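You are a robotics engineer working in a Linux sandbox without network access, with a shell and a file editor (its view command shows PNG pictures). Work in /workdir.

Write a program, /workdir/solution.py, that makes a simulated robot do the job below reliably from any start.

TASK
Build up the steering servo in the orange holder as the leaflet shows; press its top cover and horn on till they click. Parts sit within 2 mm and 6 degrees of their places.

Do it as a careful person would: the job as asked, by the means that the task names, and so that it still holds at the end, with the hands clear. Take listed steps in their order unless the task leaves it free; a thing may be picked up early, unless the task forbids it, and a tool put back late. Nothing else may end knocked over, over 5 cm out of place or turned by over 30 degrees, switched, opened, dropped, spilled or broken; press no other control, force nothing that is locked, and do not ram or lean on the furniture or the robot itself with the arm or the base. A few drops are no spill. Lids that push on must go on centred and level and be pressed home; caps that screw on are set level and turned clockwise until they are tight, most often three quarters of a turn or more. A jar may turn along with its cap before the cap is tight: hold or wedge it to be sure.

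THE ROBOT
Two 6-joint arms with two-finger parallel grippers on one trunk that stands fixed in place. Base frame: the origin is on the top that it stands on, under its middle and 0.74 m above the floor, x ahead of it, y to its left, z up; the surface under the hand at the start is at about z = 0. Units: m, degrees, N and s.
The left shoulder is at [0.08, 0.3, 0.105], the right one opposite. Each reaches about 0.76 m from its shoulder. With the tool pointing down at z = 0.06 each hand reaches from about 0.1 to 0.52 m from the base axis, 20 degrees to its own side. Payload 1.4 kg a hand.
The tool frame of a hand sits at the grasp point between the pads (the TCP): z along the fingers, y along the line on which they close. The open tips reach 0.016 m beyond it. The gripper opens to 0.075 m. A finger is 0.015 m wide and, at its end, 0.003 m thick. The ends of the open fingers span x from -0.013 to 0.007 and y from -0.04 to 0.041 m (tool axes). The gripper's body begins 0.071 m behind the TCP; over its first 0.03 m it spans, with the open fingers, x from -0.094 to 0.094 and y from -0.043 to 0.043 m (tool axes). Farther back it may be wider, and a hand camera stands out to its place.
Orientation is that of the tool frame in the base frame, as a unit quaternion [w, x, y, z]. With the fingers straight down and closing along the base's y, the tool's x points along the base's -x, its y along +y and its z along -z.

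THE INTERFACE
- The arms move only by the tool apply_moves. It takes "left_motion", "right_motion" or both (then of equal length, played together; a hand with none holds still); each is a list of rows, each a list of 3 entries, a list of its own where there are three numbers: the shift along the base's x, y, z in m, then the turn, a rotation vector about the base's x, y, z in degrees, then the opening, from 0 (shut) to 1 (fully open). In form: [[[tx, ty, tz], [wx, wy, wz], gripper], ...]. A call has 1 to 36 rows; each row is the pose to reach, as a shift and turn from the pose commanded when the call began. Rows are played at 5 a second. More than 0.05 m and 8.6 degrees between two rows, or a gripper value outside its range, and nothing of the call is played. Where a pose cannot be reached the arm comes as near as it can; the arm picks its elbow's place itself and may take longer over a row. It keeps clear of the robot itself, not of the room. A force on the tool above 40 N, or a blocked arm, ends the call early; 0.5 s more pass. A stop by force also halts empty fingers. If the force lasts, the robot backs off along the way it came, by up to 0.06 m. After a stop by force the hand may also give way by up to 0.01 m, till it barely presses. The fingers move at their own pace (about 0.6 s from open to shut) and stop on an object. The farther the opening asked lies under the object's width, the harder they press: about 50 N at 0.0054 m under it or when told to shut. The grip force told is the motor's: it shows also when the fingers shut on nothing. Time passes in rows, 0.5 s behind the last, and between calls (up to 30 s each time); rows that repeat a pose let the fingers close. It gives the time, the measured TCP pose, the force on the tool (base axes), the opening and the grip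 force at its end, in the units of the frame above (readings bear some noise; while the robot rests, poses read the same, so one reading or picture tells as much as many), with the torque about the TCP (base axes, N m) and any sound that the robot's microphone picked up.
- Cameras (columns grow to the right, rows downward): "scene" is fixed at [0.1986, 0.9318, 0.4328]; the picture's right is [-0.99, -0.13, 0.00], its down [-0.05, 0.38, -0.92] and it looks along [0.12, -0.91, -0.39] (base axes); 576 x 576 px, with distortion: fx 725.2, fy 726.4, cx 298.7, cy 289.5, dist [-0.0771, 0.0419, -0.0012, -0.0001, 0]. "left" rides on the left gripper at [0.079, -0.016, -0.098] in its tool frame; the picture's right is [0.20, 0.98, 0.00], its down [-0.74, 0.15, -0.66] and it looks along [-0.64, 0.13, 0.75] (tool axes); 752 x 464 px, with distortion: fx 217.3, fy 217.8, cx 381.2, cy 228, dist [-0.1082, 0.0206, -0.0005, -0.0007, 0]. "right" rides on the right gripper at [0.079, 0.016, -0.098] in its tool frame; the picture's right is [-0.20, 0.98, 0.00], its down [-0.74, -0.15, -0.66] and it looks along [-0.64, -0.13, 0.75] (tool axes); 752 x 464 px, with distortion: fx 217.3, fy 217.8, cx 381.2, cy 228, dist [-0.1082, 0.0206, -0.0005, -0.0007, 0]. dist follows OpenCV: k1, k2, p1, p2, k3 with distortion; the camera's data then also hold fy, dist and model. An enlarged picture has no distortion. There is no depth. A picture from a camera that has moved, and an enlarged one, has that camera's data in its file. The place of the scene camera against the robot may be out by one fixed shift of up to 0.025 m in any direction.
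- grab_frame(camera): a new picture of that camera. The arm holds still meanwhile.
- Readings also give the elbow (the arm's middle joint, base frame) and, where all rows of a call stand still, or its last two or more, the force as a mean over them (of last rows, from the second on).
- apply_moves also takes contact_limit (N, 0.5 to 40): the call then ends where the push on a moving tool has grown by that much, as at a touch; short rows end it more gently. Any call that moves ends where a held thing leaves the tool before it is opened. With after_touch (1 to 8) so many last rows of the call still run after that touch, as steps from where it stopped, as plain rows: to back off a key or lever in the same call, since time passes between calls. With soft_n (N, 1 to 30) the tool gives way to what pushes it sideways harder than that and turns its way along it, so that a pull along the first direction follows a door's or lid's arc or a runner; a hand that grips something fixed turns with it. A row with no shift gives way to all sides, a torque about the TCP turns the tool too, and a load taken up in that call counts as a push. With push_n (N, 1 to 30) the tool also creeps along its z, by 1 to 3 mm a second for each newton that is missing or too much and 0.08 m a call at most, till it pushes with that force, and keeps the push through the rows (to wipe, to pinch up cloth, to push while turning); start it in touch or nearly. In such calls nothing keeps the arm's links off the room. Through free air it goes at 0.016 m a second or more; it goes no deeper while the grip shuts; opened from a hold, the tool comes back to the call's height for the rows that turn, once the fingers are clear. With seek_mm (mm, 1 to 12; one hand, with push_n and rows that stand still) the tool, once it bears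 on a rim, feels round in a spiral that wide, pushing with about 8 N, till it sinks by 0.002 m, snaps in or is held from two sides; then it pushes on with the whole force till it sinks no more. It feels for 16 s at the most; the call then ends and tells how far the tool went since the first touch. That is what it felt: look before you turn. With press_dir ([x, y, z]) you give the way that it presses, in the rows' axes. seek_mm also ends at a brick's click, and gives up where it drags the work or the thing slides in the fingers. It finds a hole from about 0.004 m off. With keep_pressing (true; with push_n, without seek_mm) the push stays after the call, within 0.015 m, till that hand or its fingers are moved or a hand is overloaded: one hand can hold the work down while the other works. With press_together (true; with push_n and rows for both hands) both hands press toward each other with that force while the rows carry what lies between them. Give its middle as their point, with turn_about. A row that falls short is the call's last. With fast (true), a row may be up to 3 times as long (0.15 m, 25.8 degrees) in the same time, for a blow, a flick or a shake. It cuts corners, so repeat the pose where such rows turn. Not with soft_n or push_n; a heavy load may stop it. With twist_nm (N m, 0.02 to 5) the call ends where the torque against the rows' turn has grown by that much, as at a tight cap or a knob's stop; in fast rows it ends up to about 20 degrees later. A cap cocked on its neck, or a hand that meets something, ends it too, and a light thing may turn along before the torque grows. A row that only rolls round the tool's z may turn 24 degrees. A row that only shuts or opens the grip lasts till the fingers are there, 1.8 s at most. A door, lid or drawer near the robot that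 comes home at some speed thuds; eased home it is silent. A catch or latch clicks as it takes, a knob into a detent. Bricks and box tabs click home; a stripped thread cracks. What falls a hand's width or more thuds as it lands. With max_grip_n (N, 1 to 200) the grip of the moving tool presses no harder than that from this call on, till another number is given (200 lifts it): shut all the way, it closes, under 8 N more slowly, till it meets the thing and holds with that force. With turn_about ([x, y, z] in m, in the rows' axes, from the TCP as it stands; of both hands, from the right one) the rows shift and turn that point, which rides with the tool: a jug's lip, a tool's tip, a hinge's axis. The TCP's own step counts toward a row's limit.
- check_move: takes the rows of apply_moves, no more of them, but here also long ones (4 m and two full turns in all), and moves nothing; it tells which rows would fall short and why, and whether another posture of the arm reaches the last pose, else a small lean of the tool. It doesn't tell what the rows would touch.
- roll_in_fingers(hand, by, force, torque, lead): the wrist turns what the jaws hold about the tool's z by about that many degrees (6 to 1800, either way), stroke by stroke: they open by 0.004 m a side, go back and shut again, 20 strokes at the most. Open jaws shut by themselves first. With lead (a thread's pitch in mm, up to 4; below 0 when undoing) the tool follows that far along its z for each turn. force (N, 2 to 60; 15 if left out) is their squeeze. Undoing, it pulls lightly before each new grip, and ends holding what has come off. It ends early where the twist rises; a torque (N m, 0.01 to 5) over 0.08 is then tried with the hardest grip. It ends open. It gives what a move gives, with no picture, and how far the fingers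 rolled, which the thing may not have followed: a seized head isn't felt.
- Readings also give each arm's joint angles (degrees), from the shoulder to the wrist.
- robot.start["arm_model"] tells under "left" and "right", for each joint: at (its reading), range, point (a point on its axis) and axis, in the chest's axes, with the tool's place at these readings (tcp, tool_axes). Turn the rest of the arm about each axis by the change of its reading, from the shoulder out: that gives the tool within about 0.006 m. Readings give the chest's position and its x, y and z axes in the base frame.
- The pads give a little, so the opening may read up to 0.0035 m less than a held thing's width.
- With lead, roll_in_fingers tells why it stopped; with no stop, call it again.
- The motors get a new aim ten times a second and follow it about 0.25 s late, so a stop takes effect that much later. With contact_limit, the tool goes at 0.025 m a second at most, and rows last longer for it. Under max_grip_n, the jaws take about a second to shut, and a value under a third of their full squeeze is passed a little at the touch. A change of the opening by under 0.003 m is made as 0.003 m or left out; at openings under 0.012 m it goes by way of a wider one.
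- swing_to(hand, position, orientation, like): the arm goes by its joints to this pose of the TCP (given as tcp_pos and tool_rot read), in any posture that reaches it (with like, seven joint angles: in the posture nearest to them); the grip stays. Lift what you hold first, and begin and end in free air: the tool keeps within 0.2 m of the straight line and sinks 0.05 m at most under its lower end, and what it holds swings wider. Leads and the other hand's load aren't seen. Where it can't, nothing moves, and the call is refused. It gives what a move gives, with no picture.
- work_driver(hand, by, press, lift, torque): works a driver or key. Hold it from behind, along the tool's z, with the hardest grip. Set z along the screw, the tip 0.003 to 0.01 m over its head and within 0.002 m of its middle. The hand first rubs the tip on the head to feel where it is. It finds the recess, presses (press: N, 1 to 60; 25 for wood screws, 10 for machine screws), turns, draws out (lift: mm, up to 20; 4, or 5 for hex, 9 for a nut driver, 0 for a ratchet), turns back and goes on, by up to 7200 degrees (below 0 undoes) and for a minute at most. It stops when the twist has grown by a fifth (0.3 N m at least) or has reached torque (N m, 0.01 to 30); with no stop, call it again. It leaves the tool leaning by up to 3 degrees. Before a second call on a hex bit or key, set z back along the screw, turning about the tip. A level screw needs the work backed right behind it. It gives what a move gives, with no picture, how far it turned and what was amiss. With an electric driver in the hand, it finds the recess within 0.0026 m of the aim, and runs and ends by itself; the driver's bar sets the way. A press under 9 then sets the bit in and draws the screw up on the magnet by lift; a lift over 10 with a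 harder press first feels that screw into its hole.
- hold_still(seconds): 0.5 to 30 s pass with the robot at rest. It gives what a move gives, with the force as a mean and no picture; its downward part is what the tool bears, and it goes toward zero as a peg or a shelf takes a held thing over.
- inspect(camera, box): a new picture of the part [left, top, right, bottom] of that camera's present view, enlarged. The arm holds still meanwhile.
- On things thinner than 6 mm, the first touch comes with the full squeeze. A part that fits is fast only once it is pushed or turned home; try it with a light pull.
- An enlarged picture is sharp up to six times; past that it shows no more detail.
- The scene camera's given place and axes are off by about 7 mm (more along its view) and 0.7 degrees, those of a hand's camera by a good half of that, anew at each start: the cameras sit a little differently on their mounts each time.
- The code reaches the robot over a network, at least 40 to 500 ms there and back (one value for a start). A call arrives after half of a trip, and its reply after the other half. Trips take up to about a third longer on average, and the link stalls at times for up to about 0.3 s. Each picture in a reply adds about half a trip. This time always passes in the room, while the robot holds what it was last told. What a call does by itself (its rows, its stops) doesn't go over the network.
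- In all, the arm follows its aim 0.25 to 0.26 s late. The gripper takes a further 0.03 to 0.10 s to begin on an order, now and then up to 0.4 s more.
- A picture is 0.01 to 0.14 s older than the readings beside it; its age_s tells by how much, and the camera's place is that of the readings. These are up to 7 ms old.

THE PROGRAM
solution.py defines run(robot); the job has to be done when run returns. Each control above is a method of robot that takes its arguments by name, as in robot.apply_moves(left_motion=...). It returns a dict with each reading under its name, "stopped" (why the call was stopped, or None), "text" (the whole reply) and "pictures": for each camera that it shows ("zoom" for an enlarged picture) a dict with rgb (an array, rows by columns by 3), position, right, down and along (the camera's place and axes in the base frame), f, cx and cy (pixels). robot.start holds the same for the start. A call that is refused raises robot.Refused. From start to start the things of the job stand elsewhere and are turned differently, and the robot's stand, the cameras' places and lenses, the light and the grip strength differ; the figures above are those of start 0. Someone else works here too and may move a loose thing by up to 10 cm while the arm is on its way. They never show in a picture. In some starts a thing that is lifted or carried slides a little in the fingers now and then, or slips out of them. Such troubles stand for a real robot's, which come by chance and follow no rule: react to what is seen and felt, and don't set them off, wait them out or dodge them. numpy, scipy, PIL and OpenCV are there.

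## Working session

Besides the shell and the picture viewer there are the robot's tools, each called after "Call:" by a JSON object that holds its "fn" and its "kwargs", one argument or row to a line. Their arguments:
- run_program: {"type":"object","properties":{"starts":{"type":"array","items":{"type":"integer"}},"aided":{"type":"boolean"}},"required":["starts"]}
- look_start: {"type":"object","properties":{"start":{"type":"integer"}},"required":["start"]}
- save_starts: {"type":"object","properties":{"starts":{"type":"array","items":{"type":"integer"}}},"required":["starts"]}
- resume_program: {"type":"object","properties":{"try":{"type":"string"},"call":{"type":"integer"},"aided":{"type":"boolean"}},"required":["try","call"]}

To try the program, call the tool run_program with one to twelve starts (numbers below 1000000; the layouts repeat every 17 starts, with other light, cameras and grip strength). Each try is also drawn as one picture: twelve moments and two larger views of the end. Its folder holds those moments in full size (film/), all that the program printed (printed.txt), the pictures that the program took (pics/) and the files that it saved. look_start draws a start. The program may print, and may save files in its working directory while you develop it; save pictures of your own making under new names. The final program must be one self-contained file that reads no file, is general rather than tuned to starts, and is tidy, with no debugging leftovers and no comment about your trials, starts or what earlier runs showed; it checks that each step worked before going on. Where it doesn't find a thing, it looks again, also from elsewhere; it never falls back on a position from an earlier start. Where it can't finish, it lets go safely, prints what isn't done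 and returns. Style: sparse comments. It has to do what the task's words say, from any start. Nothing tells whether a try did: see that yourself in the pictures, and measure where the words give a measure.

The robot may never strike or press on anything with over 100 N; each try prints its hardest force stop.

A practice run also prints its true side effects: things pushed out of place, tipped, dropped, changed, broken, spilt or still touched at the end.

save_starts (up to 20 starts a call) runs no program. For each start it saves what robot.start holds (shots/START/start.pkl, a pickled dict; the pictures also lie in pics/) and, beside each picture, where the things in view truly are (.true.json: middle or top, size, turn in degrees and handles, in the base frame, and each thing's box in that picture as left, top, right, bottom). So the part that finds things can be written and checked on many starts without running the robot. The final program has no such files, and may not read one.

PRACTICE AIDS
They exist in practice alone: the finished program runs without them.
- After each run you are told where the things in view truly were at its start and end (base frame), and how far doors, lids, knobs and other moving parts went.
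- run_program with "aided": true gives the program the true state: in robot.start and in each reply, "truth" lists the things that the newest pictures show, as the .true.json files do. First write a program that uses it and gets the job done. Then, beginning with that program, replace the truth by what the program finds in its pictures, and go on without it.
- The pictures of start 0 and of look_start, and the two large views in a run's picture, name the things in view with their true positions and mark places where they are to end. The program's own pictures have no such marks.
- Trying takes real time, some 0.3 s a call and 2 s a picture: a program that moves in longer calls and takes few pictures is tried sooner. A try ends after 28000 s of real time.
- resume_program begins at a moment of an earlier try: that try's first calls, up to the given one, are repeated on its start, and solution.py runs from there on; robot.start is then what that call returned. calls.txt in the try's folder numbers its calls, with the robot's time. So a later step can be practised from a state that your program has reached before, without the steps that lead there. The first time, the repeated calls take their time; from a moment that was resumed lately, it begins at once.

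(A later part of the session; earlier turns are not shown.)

```bash
cd /workdir && cat src/c_arm.py
```

```text
# ---------------------------------------------------------------- the arms

DOWN = np.diag([-1.0, 1.0, -1.0])
TIP = 16.0
FULL_GAP = 75.0
WRIST_TO_TCP = np.array([44.0, 0.0, 166.3])
SHOULDER, UPPER_ARM, FOREARM, WRIST = np.array([20.0, 105.0]), 264.0, np.array([245.0, 60.0]), 74.0
JOINT_LOW = np.array([-145, -88, 2, -88, -88, -118])
JOINT_HIGH = np.array([145, 118, 175, 88, 88, 118])
FINGER_CUE = (-0.5, 3, -2)


def hand(p, yaw, lean=0):
    """A tool pose; the camera looks toward yaw, and lean swings the fingertips that way."""
    return frame(rot([0, 0, yaw]) @ rot([0, -lean, 0]) @ DOWN, p)


def finger_solids(gap):
    """Generous bounds of both fingers in the tool frame."""
    low = [(7.5, 0, 16.6), (7.5, 3.4, 16.6), (-3.5, 0, 16.6), (-3.5, 3.4, 16.6)]
    mid = [(7.5, 0, 0), (7.5, 6.5, 0), (-23, 0, 0), (-23, 6.5, 0)]
    high = [(7.5, 0, -40), (7.5, 32, -40), (-75, 0, -40), (-75, 20, -40)]
    return [(np.array(a + b) + [0, gap / 2, 0]) * [1, s, 1] for s in (-1, 1) for a, b in ((low, mid), (mid, high))]


def fingertips(gap):
    tip = np.array([(7, 0.06, 15.7), (7, 2.0, 16.35), (7, 3, 15.5), (-3.3, 0.06, 15.7), (7, 0, 0), (7, 5.77, 0), (-19, 0, 0)])
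    rest = Piece([(7, y, z) for y in (-60, 60) for z in (1, -30)])
    return [Piece((tip + [0, gap / 2, 0]) * [1, s, 1], FINGER_CUE, f'tip{s}') for s in (1, -1)] + [rest]


class Arm:
    """One arm. Its true pose is the read one corrected by joint offsets that are learnt from pictures."""

    SPREAD = np.array([1.5, 2, 2.5, 3, 3, 2, 12, 12, 8, 1.2, 1.2, 1.0, 0.4, 0.4, 0.3])

    def __init__(self, robot, side):
        self.robot, self.side = robot, side
        start = robot.start
        self.base = np.array(start['arm_model'][side]['point'][0][:2]) * 1e3 + np.array(start['chest position'][:2]) * 1e3
        self.error, self.cov = np.zeros(15), np.diag(self.SPREAD ** 2)
        self.take(start)
        self.aim, self.seen_at, self.grip = self.read, self.read, self.gap
        self.wide = Shot(start['pictures'][side])
        self.mount = inv(self.read) @ self.wide.told
        self.calibrated = self.oriented = self.prepared = self.clicked = False
        self.load = None

    def call(self, control, **arguments):
        try:
            reply = getattr(self.robot, control)(**arguments)
        except self.robot.Refused as refusal:
            raise Trouble(f'{control} was refused: {refusal}') from None
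        self.clicked |= any(word in str(reply.get('heard')) for word in ('snap', 'click'))
        return reply

    def take(self, reply):
        w, x, y, z = reply[self.side + '_tool_rot']
        self.read = frame(Rotation.from_quat([x, y, z, w]).as_matrix(), np.array(reply[self.side + '_tcp_pos']) * 1e3)
        self.gap = reply[self.side + '_opening'] * 1e3
        self.force = np.array(reply.get(self.side + '_mean force', reply[self.side + '_contact_force']))

    def joints(self, T):
        """Base azimuth, shoulder, elbow, wrist pitch, wrist swing and roll for a pose."""
        W = T[:3, 3] - T[:3, :3] @ WRIST_TO_TCP - [*self.base, 0]
        azimuth = np.degrees(np.arctan2(W[1], W[0]))
        M = rot([0, 0, -azimuth]) @ T[:3, :3] @ DOWN
        pitch, swing, roll = np.arctan2(M[0, 2], M[2, 2]), -np.arcsin(np.clip(M[1, 2], -1, 1)), np.arctan2(M[1, 0], M[1, 1])
        d = np.array([norm(W[:2]), W[2]]) + WRIST * np.array([np.sin(pitch), np.cos(pitch)]) - SHOULDER
        a, b = UPPER_ARM, norm(FOREARM)
        bend = np.arccos(np.clip((d @ d - a * a - b * b) / (2 * a * b), -1, 1))
        shoulder = np.arctan2(d[0], d[1]) - np.arctan2(b * np.sin(bend), a + b * np.cos(bend))
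        elbow = bend + np.arctan2(FOREARM[1], FOREARM[0])
        return np.r_[azimuth, np.degrees([shoulder, elbow, np.pi + pitch - shoulder - elbow, swing, roll])]

    def links(self, q):
        """The frames of the elbow, the wrist and the tool at these joint angles."""
        shoulder = flat(*self.base, 0, q[0]) @ frame(rot([0, q[1], 0]), (SHOULDER[0], 0, SHOULDER[1]))
        elbow = shoulder @ frame(rot([0, q[2] - 90, 0]), (0, 0, UPPER_ARM))
        wrist = elbow @ frame(rot([0, q[3] - 90, 0]), (FOREARM[0], 0, FOREARM[1]))
        R = rot([q[4], 0, 0]) @ rot([0, 0, q[5]]) @ DOWN
        return elbow, wrist, wrist @ frame(R, R @ WRIST_TO_TCP - [0, 0, WRIST])

    def true(self, q, error=None):
        e = self.error if error is None else error
        T = self.links(q + e[:6])[2]
        return frame(rot(e[12:]) @ T[:3, :3], T[:3, 3] + e[6:9] + e[9:12])

    def solve(self, T):
        """The joint readings at which the tool truly has this pose."""
        e = self.error
        return self.joints(frame(rot(-e[12:]) @ T[:3, :3], T[:3, 3] - e[6:9] - e[9:12])) - e[:6]

    def slack(self, T):
        """How far the joints are from their ends at this pose; below zero it is out of reach."""
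        q = self.solve(T)
        return min((q - JOINT_LOW).min(), (JOINT_HIGH - q).min(), (q[2] + self.error[2] - 22) / 2)

    @property
    def pose(self):
        return self.true(self.joints(self.read))

    @property
    def camera(self):
        return self.pose @ self.mount

    @property
    def lag(self):
        """How far the hand stays above its aim; it presses with about 0.7 N for each mm."""
        return self.read[2, 3] - self.aim[2, 3]

    @property
    def dropped(self):
        """Whether the fingers have shut where the load should be."""
        return self.load is not None and self.gap < self.load.width - self.load.give - 4

    def sees(self, T, P):
        """The share of these points that is in the picture at this pose of the hand; none if any is behind the camera."""
        x, y, z = carry(inv(T @ self.mount), P).T
        return np.mean(z > np.maximum(np.abs(x) / 1.8, np.abs(y) / 1.1)) * (z.min() > 20)

    def correct(self, fit, size, place, doubt):
        """Learns the arm's error from a thing seen near place, and returns the thing's best pose."""
        moved = twist(inv(self.seen_at) @ self.read)
        keep = np.r_[np.ones(9), np.full(6, np.exp(-norm(moved[:3]) / 120 - norm(moved[3:]) / 50))]
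        self.seen_at, self.error = self.read, self.error * keep
        play = np.r_[np.zeros(9), 0.6, 0.6, 0.4, 0.08, 0.08, 0.1]
        self.cov = self.cov * np.outer(keep, keep) + np.diag(self.SPREAD ** 2 * (1 - keep ** 2) + play ** 2)
        q, V = self.joints(self.read), np.diag(np.array(doubt, float) ** 2)
        ray = np.r_[fit.T[:3, 3] @ fit.T[:3, :3], 0, 0, 0]
        noise = 4 * fit.cov + np.outer(ray, ray) * (0.1 / size) ** 2 + np.diag([0.03] * 3 + [12 / size] * 3) ** 2

        def miss(e):
            return twist(inv(place) @ self.true(q, e) @ self.mount @ fit.T)

        e = self.error
        for _ in range(3):
            y = miss(e)
            H = np.array([miss(e + d) - y for d in np.eye(15) * 0.01]).T / 0.01
            S = inv(H @ self.cov @ H.T + V + noise)
            pull = S @ (y + H @ (self.error - e))
            e = self.error - self.cov @ H.T @ pull
        self.error, self.cov = e, self.cov - self.cov @ H.T @ S @ H @ self.cov
        return nudge(place, V @ pull)

    def play(self, poses, rest=1, **options):
        """Sends poses, as the motors would read them, as rows."""
        for k in range(0, len(poses), 30):
            part = poses[k:k + 30]
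            rows = [[list((T[:3, 3] - self.aim[:3, 3]) / 1e3), list(rotvec(T[:3, :3] @ self.aim[:3, :3].T)),
                     float(np.clip(self.grip / FULL_GAP, 0, 1))] for T in part]
            rows += rows[-1:] * (rest if k + 30 >= len(poses) else 0)
            reply = self.call('apply_moves', **{self.side + '_motion': rows}, **options)
            self.take(reply)
            hitch = reply['stopped'] or 'out of reach' in reply['text'] and f'the {self.side} arm cannot get there'
            self.aim = self.read if hitch else part[-1]
            if self.dropped:
                raise Trouble(f'the {self.load.name} slipped out of the fingers')
            if hitch:
                raise Trouble(hitch)

    def follow(self, way, pace=30.0, **options):
        """Goes through these joint readings in even rows."""
        poses, last = [], self.joints(self.aim)
        for q in way:
            ends = [self.links(last + (q - last) * t)[2] for t in np.linspace(0, 1, 5)]
            steps = np.array([twist(inv(a) @ b) for a, b in zip(ends, ends[1:])])
            n = int(4 * max(norm(steps[:, :3], axis=1).max() / pace, norm(steps[:, 3:], axis=1).max() / 7)) + 1
            poses += [self.links(last + (q - last) * (i + 1) / n)[2] for i in range(n)]
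            last = q
        self.play(poses, **options)

    def line(self, T, pace=10.0, **options):
        """Aims straight at a true pose."""
        A = self.true(self.joints(self.aim))
        d, w = T[:3, 3] - A[:3, 3], rotvec(T[:3, :3] @ A[:3, :3].T)
        n = int(max(norm(d) / pace, norm(w) / 6)) + 1
        way = [frame(rot(w * t) @ A[:3, :3], A[:3, 3] + d * t) for t in np.arange(1, n + 1) / n]
        self.play([self.links(self.solve(P))[2] for P in way], **options)

    def moved(self, d=(0, 0, 0), turn=(0, 0, 0)):
        """The aim, shifted and turned. Small turns only add play."""
        A = self.true(self.joints(self.aim))
        return frame(rot(np.multiply(turn, norm(turn) > 0.7)) @ A[:3, :3], A[:3, 3] + d)

    def step(self, d, turn=(0, 0, 0), **options):
        self.line(self.moved(d, turn), **options)

    def swoop(self, d, turn):
        """A step that ends from above, each joint from the same side every time, so that friction repeats itself."""
        T = self.moved(d, turn)
        q = self.solve(T)
        up = self.solve(raised(T, 8)) - q
        back = up + 0.6 * np.where(up < -0.01, -1, 1)
        self.follow([self.solve(self.moved((0, 0, max(d[2], 0) + 4)))] + [q + back * t for t in (1, 1, 0.75, 0.5, 0.25, 0)])

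    def toward(self, T):
        """The shift and the turn that are missing to a pose."""
        now = self.pose
        return T[:3, 3] - now[:3, 3], rotvec(T[:3, :3] @ now[:3, :3].T)

    def set_gap(self, gap, force=40):
        self.grip = gap
        self.play([self.aim], rest=3, max_grip_n=force)

    def settle(self):
        """In free air the hand comes to rest near its aim."""
        off = twist(inv(self.aim) @ self.read)
        if norm(off[:3]) > 10 or norm(off[3:]) > 3:
            self.aim = self.read
            raise Trouble(f'the {self.side} arm did not get through')

    def dress(self, pic):
        shot = Shot(pic)
        solids = finger_solids(self.gap) + [box(50, 70, -110, -40, x=-42)]
        if self.load:
            solids += [carry(self.load.held, P) for P in self.load.solids]
        shot.hidden = [shot.hull(inv(self.mount), P)[1] for P in solids]
        return shot

    def snap(self):
        return self.dress(self.call('grab_frame', camera=self.side)['pictures'][self.side])

    def zoom(self, points, margin):
        """An enlarged picture of these points in the tool frame."""
        wide, C = self.wide, carry(inv(self.mount), points)
        uv = wide.project(np.eye(4), C)
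        pad = margin * wide.f[0] / max(C[:, 2].mean(), 50)
        size = np.array([wide.w, wide.h])
        low, high = np.clip(uv.min(0) - pad, 0, size), np.clip(uv.max(0) + pad, 0, size)
        half = size / 2 * np.clip(((high - low) / size).max(), 1 / 6, 0.7)
        mid = np.clip((low + high) / 2, half, size - half)
        corners = [int(v) for v in np.r_[mid - half, mid + half]]
        return self.dress(self.call('inspect', camera=self.side, box=corners)['pictures']['zoom'])

    def calibrate(self):
        """Finds where the camera truly sits, from the fingertips."""
        model = fingertips(self.gap)
        shot = self.zoom(np.r_[model[0].P[:4], model[1].P[:4]], 12)
        shot.hidden, told = [], inv(self.mount)
        poses = slide(shot, [shifted(told, (0, 0, z)) for z in range(-16, 17, 2)], model, shot.f[0] * 0.09, 30)
        fits = [Fit(shot, T, model, (9, 9, 9, 0.6, 0.3, 0.6), (8, 5, 3, 2, 2), told) for T in foremost(poses, 4)]
        fit = max(fits, key=lambda f: f.quality)
        if len(fit.share) == 2 and min(fit.share.values()) > 0.8:
            self.mount, self.calibrated = inv(fit.T), True
```

```bash
cd /workdir && cat src/f_job.py && python3 s1.py
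```

```text
# ---------------------------------------------------------------- the job

PAD = np.array([2.0, 0.0, 13.0])
PROBES = ((0, 0), (0, 0), (-1, 0), (1, 0), (-2, 0), (2, 0), (0, 0.8), (0, -0.8), (-3, 0), (3, 0))
BACK_LEANS, STEEP_LEANS = (-8, -16, -24), range(-36, 45, 8)
GEAR_PROPPED = 136  # the tilt of a gear that rests on its rim and its hub, halfway from upside down
TRIES = 12

Grasp = collections.namedtuple('Grasp', 'rating arm width gap yaw lean')


def righting(held, rest=0):
    """The lean of the hand that brings the tilt of its load nearest to rest, and the tilt that it then has."""
    leans = range(STEEP_LEANS[0], STEEP_LEANS[-1] + 1, 2)
    return min(((lean, tilt(hand((0, 0, 0), 0, lean) @ held)) for lean in leans), key=lambda o: abs(o[1] - rest))


class Job(Bench):

    def grasp(self, part, pose, yaw, lean):
        """The tool pose that holds a part lying at this pose, with the fingertips off what is under it."""
        T = hand(carry(pose, (0, 0, part.height)), yaw, lean) @ frame(None, -PAD)
        floor = part.bottom(pose) - (6 if part.pegged else 0)
        return raised(T, max(floor - carry(T, finger_points(0))[:, 2].min(), -2 if tilt(pose) > 4 else 0))

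    def access(self, arm, part, pose, width, yaw, lean):
        """The margin of a grasp, less if the camera cannot watch it, and the fingers' gap, which is narrow in a tight place."""
        T, floor, gap = self.grasp(part, pose, yaw, lean), part.bottom(pose), min(width + 14, FULL_GAP)
        spare = [part] + (self.fitted if floor > DECK - 3 else [])
        margin = self.comfort(arm, T, gap, spare, floor)
        if -10 < margin < -1:
            margin, gap = max((margin, gap), (min(self.comfort(arm, T, width + 5, spare, floor) - 1, -1), width + 5))
        return margin if margin < -5 or self.in_sight(arm, T, carry(pose, part.middle), part) else -5 + 0.1 * margin, gap

    def best_seating(self, arm, part, held, width):
        """The margin and the pose of the best way to turn a held part on its seat. A hand that leans far cannot press."""
        if width != part.across or part.clicks and not -12 < righting(held)[0] < 20:
            return -20, None
        seat, facing = self.seat(part), heading(inv(held) @ frame(DOWN))
        if part.period >= 45:
            turns = np.arange(0, 360, part.period)
        else:
            turns = [a - facing for a in range(0, 360, 15) if abs(wrap(a, 180)) <= part.leeway]
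        options = []
        for a in turns:
            pose = seat @ flat(0, 0, 0, a)
            margin = self.comfort(arm, pose @ inv(held), part.across + 7, [part, self.holder] + self.fitted, lift=part.stroke + 18)
            options.append((margin - 0.02 * abs(wrap(a + facing, 180)) - 0.5 * (abs(wrap(a + facing)) > 90), pose))
        return max(options, key=lambda o: o[0])

    def rate(self, arm, part, pose, width, yaws, lean):
        """The best of these grasps. Below zero the part cannot go straight to its seat."""
        ahead = azimuth(arm, pose[:3, 3])
        options = [(*self.access(arm, part, pose, width, a, lean), a) for a in yaws]
        take, gap, yaw = max((margin - 0.005 * abs(wrap(a - ahead)), gap, a) for margin, gap, a in options)
        held = inv(self.grasp(part, pose, yaw, lean)) @ pose
        if take <= -10:
            rating = take - 400
        elif tilt(pose) > 4:
            last_lean, left = righting(held)
            rating = 4 * min(take, 3) - 100 - 0.5 * left - 0.05 * abs(lean - last_lean) - 0.02 * abs(lean)
        else:
            put = self.best_seating(arm, part, held, width)[0]
            rating = take - 200 if take <= 0 else take - 100 if put <= 1 else 20 + min(take, put) + 0.1 * (take + put)
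            rating -= 0.2 * abs(lean) + 3 * (lean < 0) + 3 * (width == LENGTH)
        failures = sum(g.arm is arm and abs(wrap(g.yaw - yaw)) < 20 and abs(g.lean - lean) < 10 for g in part.tried)
        return Grasp(rating - (arm is not self.arms[0]) - 6 * failures, arm, width, gap, yaw, lean)

    def plan(self, part, pose):
        grasps = []
        for arm, width, lean in itertools.product(self.arms, part.widths(pose), STEEP_LEANS if tilt(pose) > 4 else LEANS + BACK_LEANS):
            square = part.yaw(pose, width)
            yaws = azimuth(arm, pose[:3, 3]) + np.arange(-105, 106, 15) if square is None else (square, square + 180)
            for choice in [yaws] if square is None and tilt(pose) <= 4 else zip(yaws):
                grasps.append(self.rate(arm, part, pose, width, choice, lean))
        return max(grasps, key=lambda g: g.rating)

    def approach(self, part):
        """Brings an open hand over a part, and follows if that has been moved."""
        earlier = part.tried
        for _ in range(5):
            part.tried = earlier
            rating, arm, part.width, gap, yaw, lean = grasp = self.plan(part, part.pose)
            part.tried = earlier + [grasp]
            if rating < -390:
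                part.lose(part.pose)
                raise Trouble(f'the {part.name} is out of reach')
            self.prepare(arm)
            arm.grip, before, base = gap, part.pose, self.block if part.pegged else part
            self.travel(arm, column(arm, self.grasp(part, part.pose, yaw, lean))[-1])
            if part.tumbled:
                self.orient(arm, part.pose[:3, 3])
            if not self.locate(arm, base):
                base.lose(base.pose)
                raise Trouble(f'the {base.name} is not where it was')
            moved = twist(inv(before) @ part.pose)
            if norm(moved[:3]) < 8 and (norm(moved[3:]) < 5 or not part.boxy):
                break
        return grasp

    def touch_down(self, arm, way):
        """Goes down till the hand bears lightly, by this way at the most."""
        firm, lowest = max(arm.lag, 1.5) + 3, arm.pose[2, 3] - way
        while arm.lag < firm and arm.pose[2, 3] > lowest:
            arm.step((0, 0, -2), pace=2)

    def surround(self, arm, part, yaw, lean):
        """Gets the fingers round a part, looking at it after each step. Close to what it lies on, they go the last bit by feel."""
        goal = self.grasp(part, part.pose, yaw, lean)
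        by_feel = 4 * (not part.pegged and carry(goal, finger_points(0))[:, 2].min() < part.bottom(part.pose) + 2)
        arm.line(raised(goal, 34 if part.tumbled else 22), pace=20)
        for attempt in range(9):
            turns = part.turns if part.period < 45 and not attempt else (0,)
            if not self.sight(arm, part, turns=turns, doubt=NEAR) and not self.sight(arm, part, None, 9, part.turns, NEAR):
                if not (part.tumbled and attempt) and self.in_sight(arm, arm.pose, carry(part.pose, part.middle), part):
                    part.lose(part.pose)
                    raise Trouble(f'the {part.name} is not where it was')
            if part.yaw(part.pose, part.width) is not None:
                yaw += wrap(part.yaw(part.pose, part.width) - yaw, 180)
            goal = raised(self.grasp(part, part.pose, yaw, lean), by_feel)
            miss = twist(inv(goal) @ arm.pose)
            if (np.abs(miss[:3] - [0, 0, 0.3]) < np.array([1.5, 0.8, 1.0]) + (0.25 if part.tumbled else 0.1) * attempt).all():
                return self.touch_down(arm, 1.5 * by_feel)
            if arm.lag > 12:
                break
            d, turn = arm.toward(goal)
            arm.step(d + [0, 0, 0 if attempt else arm.lag], turn)
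        part.lose(part.pose)
        raise Trouble(f'cannot get the fingers round the {part.name}')

    def take(self, part):
        _, arm, _, gap, yaw, lean = self.approach(part)
        self.surround(arm, part, yaw, lean)
        arm.set_gap(0, 2 if part.give and not part.pegged else part.force)
        if part.tumbled and arm.gap > 4 + part.give:
            part.width = min(arm.gap + 1, part.width + 3)
        if not -1.6 - part.give < arm.gap + 1 - part.width < 1.6:
            arm.set_gap(gap)
            part.lose(part.pose)
            raise Trouble(f'the fingers missed the {part.name}')
        stood = inv(arm.pose) @ part.pose
        off_middle = carry(stood, (0, 0, part.height))[1]
        part.held, part.pegged, arm.load, arm.clicked = shifted(stood, (0, -off_middle, 0)), False, part, False
        arm.step((0, 0, 14), pace=4)
        return arm

    def check_load(self, arm):
        """Sees how the part sits in the fingers."""
        part, arm.load = arm.load, None
        shot = arm.zoom(carry(part.held, part.points), 6)
        arm.load, model = part, part.gripped(arm.gap)
        fit = match(shot, [inv(arm.mount) @ part.held], model, 3, slant=3)
        if fit.quality < 0.7:
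            grip = frame(None, PAD)
            tipped = [inv(arm.mount) @ grip @ frame(rot(v)) @ inv(grip) @ part.held
                      for v in grid((0, -10, 10) if part.width < 30 else [0], range(-24, 25, 8), [0])]
            other = match(shot, tipped, model, 8, part.turns if part.period <= 45 else (0,), 4)
            fit = other if other.quality > fit.quality + 0.08 else fit
        if fit.quality > 0.5:
            part.held = arm.mount @ fit.T
        return fit

    def gauge(self, arm, seat):
        """How far the load is from its seat."""
        if not self.sight(arm, self.holder, doubt=FIXED) and not self.locate(arm, self.holder, FIXED):
            raise Trouble('cannot make out the holder')
        return (arm.pose @ arm.load.held)[:3, 3] - seat[:3, 3]

    def bring(self, arm, seat):
        """Takes the load to just above its guide."""
        part = arm.load
        self.ferry(arm, raised(seat, part.stroke + 20) @ inv(part.held))
        if not self.locate(arm, self.holder, FIXED):
            raise Trouble('cannot make out the holder')
        if part.period < 45:
            seat = flat(*seat[:3, 3], heading(arm.pose @ part.held))
        return seat

    def line_up(self, arm, seat):
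        """Centres the load 3 mm over its guide."""
        part = arm.load
        hover = raised(seat, part.stroke + 3)
        for attempt in range(12):
            miss = self.gauge(arm, hover)
            if attempt and norm(miss[:2]) < 0.4 + 0.07 * attempt and -2 < miss[2] < 3:
                return
            d, turn = arm.toward(hover @ inv(part.held))
            arm.swoop(d * (1 if norm(miss) > 3 else 0.8 if attempt < 3 else 0.5), turn)
        raise Trouble(f'cannot line up the {part.name}')

    def lower(self, arm, seat):
        """Lowers the load till it, or the fingertips, bear lightly; False if it is stopped short."""
        part, free = arm.load, arm.lag
        arm.step((0, 0, -10), pace=2)
        for _ in range(20):
            miss, push = self.gauge(arm, seat), arm.lag - free
            if miss[2] < 1.2 or part.clicks and arm.clicked:
                return True
            if push > 4.5:
                self.check_load(arm)
                tips = max(-carry(inv(part.held), finger_points(0))[:, 2].min(), 0)
                return (arm.pose @ part.held)[2, 3] - seat[2, 3] < max(tips + 3.5, 0 if part.clicks else 0.4 * part.stroke)
            sink = min(7, miss[2] + 4) - max(push, 0) + 1.5 * (push > 2.5)
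            arm.step(np.r_[-miss[:2] * (1 if norm(miss[:2]) > 1 else 0.5), -sink], pace=2)
        return False

    def insert(self, arm, seat):
        """Threads the load on. The camera is least sure along its view, so a new try starts a little along that."""
        part = arm.load
        for probe in PROBES:
            self.check_load(arm)
            target = shifted(seat, rot([0, 0, heading(arm.pose @ frame(DOWN))]) @ np.r_[probe, 0])
            self.line_up(arm, target)
            if self.lower(arm, target):
                return True
            arm.step((0, 0, seat[2, 3] + part.stroke + 6 - (arm.pose @ part.held)[2, 3] + arm.lag), pace=5)
        return False

    def press(self, arm):
        """Pushes the load down in small steps, keeping the hand from tipping, till it clicks."""
        touch, upright = arm.moved(), arm.pose
        for most in (22, 30):
            while not arm.clicked and arm.force[2] < most and arm.lag < 1.8 * most:
                arm.step((0, 0, -3), arm.toward(upright)[1] * 0.7, pace=1.5)
            arm.line(touch, pace=4)
            if arm.clicked:
                return True
        return False

    def release(self, arm):
        arm.load = None
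        if arm.lag > 2:
            arm.step((0, 0, arm.lag - 1.5), pace=5)
        arm.set_gap(arm.gap + 8)
        arm.step((0, 0, 25), pace=8)

    def check_seat(self, arm, part, seat):
        """Sees that a part that was let go sits on its seat."""
        for _ in range(3):
            if not self.sight(arm, self.holder, doubt=FIXED):
                self.locate(arm, self.holder, FIXED)
            if self.seated(arm, part, seat):
                return
            arm.grip = FULL_GAP
            arm.step((0, 0, 12))
        part.lose(seat)
        raise Trouble(f'the {part.name} is not down on its seat')

    def free_spots(self, arm):
        """Poses on the bare mat at which the load can be set down as upright as may be, those between the arms first."""
        part = arm.load
        lean, left = righting(part.held)
        if left > 85 and part.period < 45:
            lean = righting(part.held, GEAR_PROPPED)[0]
        things = [thing for thing in self.things if thing is not part]
        spots = [p for p in grid(range(160, 461, 30), range(-300, 301, 30), [0]) if min(t.distance(p[None]) for t in things) > 60]
        for p in sorted(spots, key=lambda p: norm(p - [260, 0, 0])):
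            poses = [hand((0, 0, 0), yaw, lean) @ part.held for yaw in range(0, 360, 30)]
            poses = [shifted(T, p - [*carry(T, part.middle)[:2], part.bottom(T)]) for T in poses]
            clear = max(-carry(poses[0] @ inv(part.held), finger_points(0))[:, 2].min(), 0)
            margins = [self.comfort(arm, raised(T, clear) @ inv(part.held), part.width + 7, [part]) for T in poses]
            for i in np.argsort(margins)[::-1][:12 if part.boxy and not part.tumbled else 1]:
                if margins[i] > (-1 if part.tumbled else 4):
                    yield poses[i]

    def set_down(self, arm, spots):
        """Puts the load down at the first of these spots that is seen to be bare."""
        part, covered = arm.load, []
        for pose in itertools.islice((T for T in spots if all(norm(T[:2, 3] - p) > 35 for p in covered)), 8):
            goal = pose @ inv(part.held)
            self.travel(arm, column(arm, goal)[-1])
            if View(arm).cover(pose[None, :3, 3] * [1, 1, 0], np.r_[ring(20, 0), ring(45, 0)])[0] < 0.1:
                self.orient(arm, pose[:3, 3])
                arm.line(raised(goal, 18), pace=15)
                self.touch_down(arm, 40)
                if part.tumbled:
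                    part.lose(pose)
                else:
                    part.pose = level(pose, 0)
                self.release(arm)
                return
            covered.append(pose[:2, 3])
        raise Trouble(f'there is no room for the {part.name}')

    def mount(self, part):
        """Fits a part; False if it was only set down for a better grasp."""
        arm = next((arm for arm in self.arms if arm.load is part), None)
        if not arm:
            self.search([self.block] * part.pegged + [part])
            if part in self.fitted:
                return True
            arm = self.take(part)
        if part.tumbled:
            self.set_down(arm, self.free_spots(arm))
            return False
        margin, seat = self.best_seating(arm, part, part.held, part.width)
        if margin > -1:
            seat = self.bring(arm, seat)
            if self.insert(arm, seat) and (not part.clicks or self.press(arm)):
                part.pose = seat
                if part.clicks:
                    self.fitted.append(part)
                self.release(arm)
                if not part.clicks:
                    self.check_seat(arm, part, seat)
                return True
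            print(f'the {part.name} does not go home')
        self.set_down(arm, (pose for least, most in ((25, 40), (5, 200)) for pose in itertools.islice(self.free_spots(arm), most)
                            if self.plan(part, level(pose, 0))[0] > least))
        return False

    def back_off(self):
        for arm in self.arms:
            if arm.dropped:
                arm.load.lose(arm.pose @ arm.load.held)
                arm.load = None
            if not arm.load and not arm.grip:
                arm.set_gap(arm.gap + 8)
            self.rise(arm)

    def insist(self, step, *arguments):
        for attempt in range(TRIES):
            try:
                if attempt:
                    self.back_off()
                if step(*arguments) is not False:
                    return True
            except (Trouble, ValueError, cv2.error) as trouble:
                print(trouble)
        return False

    def build(self):
        if self.insist(self.survey):
            for part in self.parts:
                if not self.insist(self.mount, part):
                    break

    def unload(self):
        self.back_off()
        for arm in self.arms:
            if arm.load:
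                self.set_down(arm, self.free_spots(arm))

    def leave(self):
        self.insist(self.unload)
        for arm in self.arms:
            self.insist(self.park, arm)


def run(robot):
    job = Job(robot)
    job.build()
    job.leave()
    missing = [part.name for part in job.parts if part not in job.fitted]
    print('Not done: ' + ', '.join(missing) if missing else 'The servo is built.')
leaflet clearance / advance toward wall: ['straight', 'swing', (80, 45), (100, 55), (100, 45)]
 0 | l 150: 150/ 0 150/ 0 150/ 0 150/ 0 150/ 0 | r  75:  75/ 0  75/33  75/ 0  75/ 0  75/ 0 n0 531
 1 | l 152: 152/ 0 152/ 0 152/ 0 152/ 0 152/ 0 | r  20:  20/ 0  18/29  20/ 0  20/ 0  20/ 0 n0 509
 2 | l 153: 153/ 0 153/ 0 153/ 0 153/ 0 153/ 0 | r  94:  94/ 0  94/ 0  94/ 0  94/ 0  94/ 0 n0 493
 3 | l 163: 163/ 0 163/ 0 163/ 0 163/ 0 163/ 0 | r   6:   6/ 0   6/32   6/ 0   6/ 0   6/ 0 n0 531
 4 | l 133: 133/ 0 133/ 0 133/ 0 133/ 0 133/ 0 | r -12: -12/ 0 -12/56 -12/ 1 -12/ 2 -12/ 0 n0 535
 5 | l 154: 154/ 0 154/ 0 154/ 0 154/ 0 154/ 0 | r -17: -22/ 0 -17/32 -20/ 0 -19/ 0 -20/ 0 n0 532
 6 | l 158: 158/46 158/46 158/33 158/30 158/32 | r  -5:  -5/ 0  -5/33  -5/ 0  -5/ 0  -5/ 0 n0 532
 7 | l  97:  97/ 0  97/ 0  97/ 0  97/ 0  97/ 0 | r  54:  54/ 0  54/33  54/ 0  54/ 0  54/ 0 n0 531
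 8 | l  49:  49/ 0  48/ 0  49/ 0  49/ 0  49/ 0 | r 159: 159/ 0 159/ 0 159/ 0 159/ 0 159/ 0 n0 495
 9 | l 154: 154/55 154/55 154/45 154/42 154/45 | r  75:  75/ 0  75/56  75/ 1  75/ 2  75/ 0 n0 535
10 | l 139: 139/ 0 139/ 0 139/ 0 139/ 0 139/ 0 | r  53:  53/ 0  53/56  53/ 1  53/ 2  53/ 0 n0 535
11 | l 157: 157/ 0 157/ 0 157/ 0 157/ 0 157/ 0 | r  17:  17/ 0  17/33  17/ 0  17/ 0  17/ 0 n0 531
12 | l 146: 146/ 0 146/ 0 146/ 0 146/ 0 146/ 0 | r  23:  23/ 0  19/29  23/ 0  23/ 0  23/ 0 n0 510
13 | l 158: 158/55 158/55 158/45 158/42 158/45 | r  38:  38/ 0  38/33  38/ 0  38/ 0  38/ 0 n0 531
14 | l 159: 159/ 0 159/ 0 159/ 0 159/ 0 159/ 0 | r -24: -24/ 0 -24/56 -24/ 1 -24/ 2 -24/ 0 n0 535
15 | l 152: 152/ 0 152/ 0 152/ 0 152/ 0 152/ 0 | r  18:  18/ 0  14/29  18/ 0  18/ 0  18/ 0 n0 509
16 | l 152: 152/ 0 152/ 0 152/ 0 152/ 0 152/ 0 | r -32: -36/ 0 -32/56 -32/ 1 -32/ 2 -32/ 0 n0 535

3 straight  [11, 22, 34, 45, 57, 70] 530
3 swing     [11, 18, 25, 33, 42, 50, 59, 69, 78, 88, 98] 563
3 (80, 45)  [11, 19, 26, 33, 41, 48, 53, 59, 65, 71, 78] 530
3 (100, 55) [11, 20, 30, 39, 48, 57, 61, 65, 70, 75, 80] 530
3 (70, 55)  [11, 18, 26, 33, 40, 47, 53, 59, 66, 73, 80] 530
3 (60, 60)  [11, 18, 25, 32, 39, 45, 52, 58, 65, 73, 81] 531
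4 straight  [-5, 17, 43, 69, 96, 122] 534
4 swing     [-5, 4, 16, 28, 40, 53, 71, 90, 111, 131, 152] 591
4 (80, 45)  [-5, 11, 29, 47, 65, 82, 93, 105, 116, 129, 141] 535
4 (100, 55) [-5, 16, 38, 60, 82, 103, 112, 120, 129, 138, 148] 536
4 (70, 55)  [-5, 11, 29, 47, 64, 81, 93, 106, 119, 132, 145] 543
4 (60, 60)  [-5, 10, 27, 44, 61, 77, 90, 104, 118, 132, 147] 552
5 straight  [-10, -15, -5, 4, 15, 30] 532
5 swing     [-10, 0, 10, 20, 30, 39, 30, 36, 44, 52, 60] 564
5 (80, 45)  [-10, -12, -10, -3, 3, 10, 15, 19, 25, 30, 36] 532
5 (100, 55) [-10, -13, -6, 2, 10, 19, 22, 26, 30, 34, 39] 532
5 (70, 55)  [-10, -11, -9, -3, 3, 10, 16, 21, 26, 32, 38] 532
5 (60, 60)  [-10, -10, -10, -3, 2, 9, 15, 20, 26, 33, 39] 532
6 straight  [0, 10, 21, 32, 43, 55] 531
6 swing     [0, 8, 17, 26, 35, 45, 53, 61, 70, 79, 87] 564
6 (80, 45)  [0, 8, 15, 23, 30, 37, 42, 47, 53, 59, 65] 531
6 (100, 55) [0, 10, 19, 28, 37, 46, 50, 54, 58, 63, 68] 531
6 (70, 55)  [0, 8, 15, 23, 30, 37, 43, 48, 54, 61, 67] 531
6 (60, 60)  [0, 7, 15, 22, 29, 36, 42, 48, 54, 61, 68] 532
14 straight  [-18, -17, -6, 6, 41, 75] 535
14 swing     [-18, -16, -4, 10, 24, 38, 27, 39, 48, 54, 85] 591
14 (80, 45)  [-18, -4, 0, 3, 17, 29, 23, 29, 46, 63, 81] 536
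14 (100, 55) [-18, -2, 3, 12, 30, 32, 31, 43, 56, 70, 83] 537
14 (70, 55)  [-18, -2, 5, 10, 15, 29, 34, 26, 45, 63, 82] 543
14 (60, 60)  [-18, -3, 7, 15, 21, 26, 40, 32, 42, 62, 83] 552
16 straight  [-25, -27, -18, -11, 3, 29] 534
16 swing     [-25, -11, -2, 6, 17, 29, 28, 19, 22, 29, 44] 591
16 (80, 45)  [-25, -21, -19, -7, 7, 7, 10, 19, 10, 21, 38] 536
16 (100, 55) [-25, -20, -16, 5, 10, 17, 25, 23, 16, 29, 42] 536
16 (70, 55)  [-25, -19, -14, -10, 6, 19, 12, 24, 19, 22, 40] 543
16 (60, 60)  [-25, -17, -11, -5, 1, 17, 19, 20, 24, 22, 41] 552
```

```bash
cd /workdir && python3 -c "
from PIL import Image
ims=[]
for s in (16,5,14,4):
    a=Image.open(f'shots/{s}/pics/000_scene.png').convert('RGB'); b=Image.open(f'shots/{s}/pics/000_right.png').convert('RGB')
    ims.append((a,b))
W=Image.new('RGB',(1500,900),'white')
for i,(a,b) in enumerate(ims):
    x=(i%2)*750; y=(i//2)*450
    W.paste(a.resize((300,300)),(x,y)); W.paste(b.resize((450,278)),(x+300,y))
W.save('pics/tight.png')
"; ls runs | tail -25; cat runs/046_start101/printed.txt; head -30 runs/046_start101/calls.txt
```

```text
043_start82
043_start84
043_start87
044_start76
044_start79
045_start78
045_start80
045_start81
045_start83
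045_start85
045_start86
045_start88
045_start89
045_start96
045_start99
046_start101
046_start104
046_start115
046_start132
046_start90
046_start91
046_start92
046_start93
046_start94
046_start98
stopped in row 4 (right hand): the arm was blocked (forearm on something outside); the commanded pose is now the measured one
stopped in row 5 (right hand): the arm was blocked; the commanded pose is now the measured one
stopped in row 5 (right hand): the arm was blocked (forearm on something outside); the commanded pose is now the measured one
stopped in row 4 (right hand): the arm was blocked (forearm on something outside); the commanded pose is now the measured one
stopped in row 5 (right hand): the arm was blocked; the commanded pose is now the measured one
stopped in row 4 (right hand): the arm was blocked (forearm on something outside); the commanded pose is now the measured one
stopped in row 4 (right hand): the arm was blocked (forearm on something outside); the commanded pose is now the measured one
stopped in row 4 (right hand): the arm was blocked; the commanded pose is now the measured one
stopped in row 4 (right hand): the arm was blocked; the commanded pose is now the measured one
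stopped in row 4 (right hand): the arm was blocked; the commanded pose is now the measured one
stopped in row 3 (right hand): the arm was blocked (forearm on something outside); the commanded pose is now the measured one
stopped in row 3 (right hand): the arm was blocked; the commanded pose is now the measured one
Not done: case, white gear, brass gear, black gear, output gear, ball bearing, top cover, dust seal, horn
1 2.9 s apply_moves
2 4.3 s apply_moves
3 5.8 s apply_moves
4 7.3 s apply_moves
5 8.8 s apply_moves
6 10.3 s apply_moves
7 11.8 s apply_moves
8 13.1 s apply_moves
9 14.5 s apply_moves
10 15.8 s apply_moves
11 17.4 s apply_moves
12 18.7 s apply_moves
13 20.1 s apply_moves
14 21.4 s apply_moves
15 22.9 s apply_moves
16 24.1 s apply_moves
17 25.5 s apply_moves
18 26.8 s apply_moves
19 28.1 s apply_moves
20 29.4 s apply_moves
21 30.7 s apply_moves
22 31.9 s apply_moves
23 33.1 s apply_moves
24 34.4 s apply_moves
25 35.6 s apply_moves
26 37.1 s apply_moves
27 38.8 s apply_moves
```

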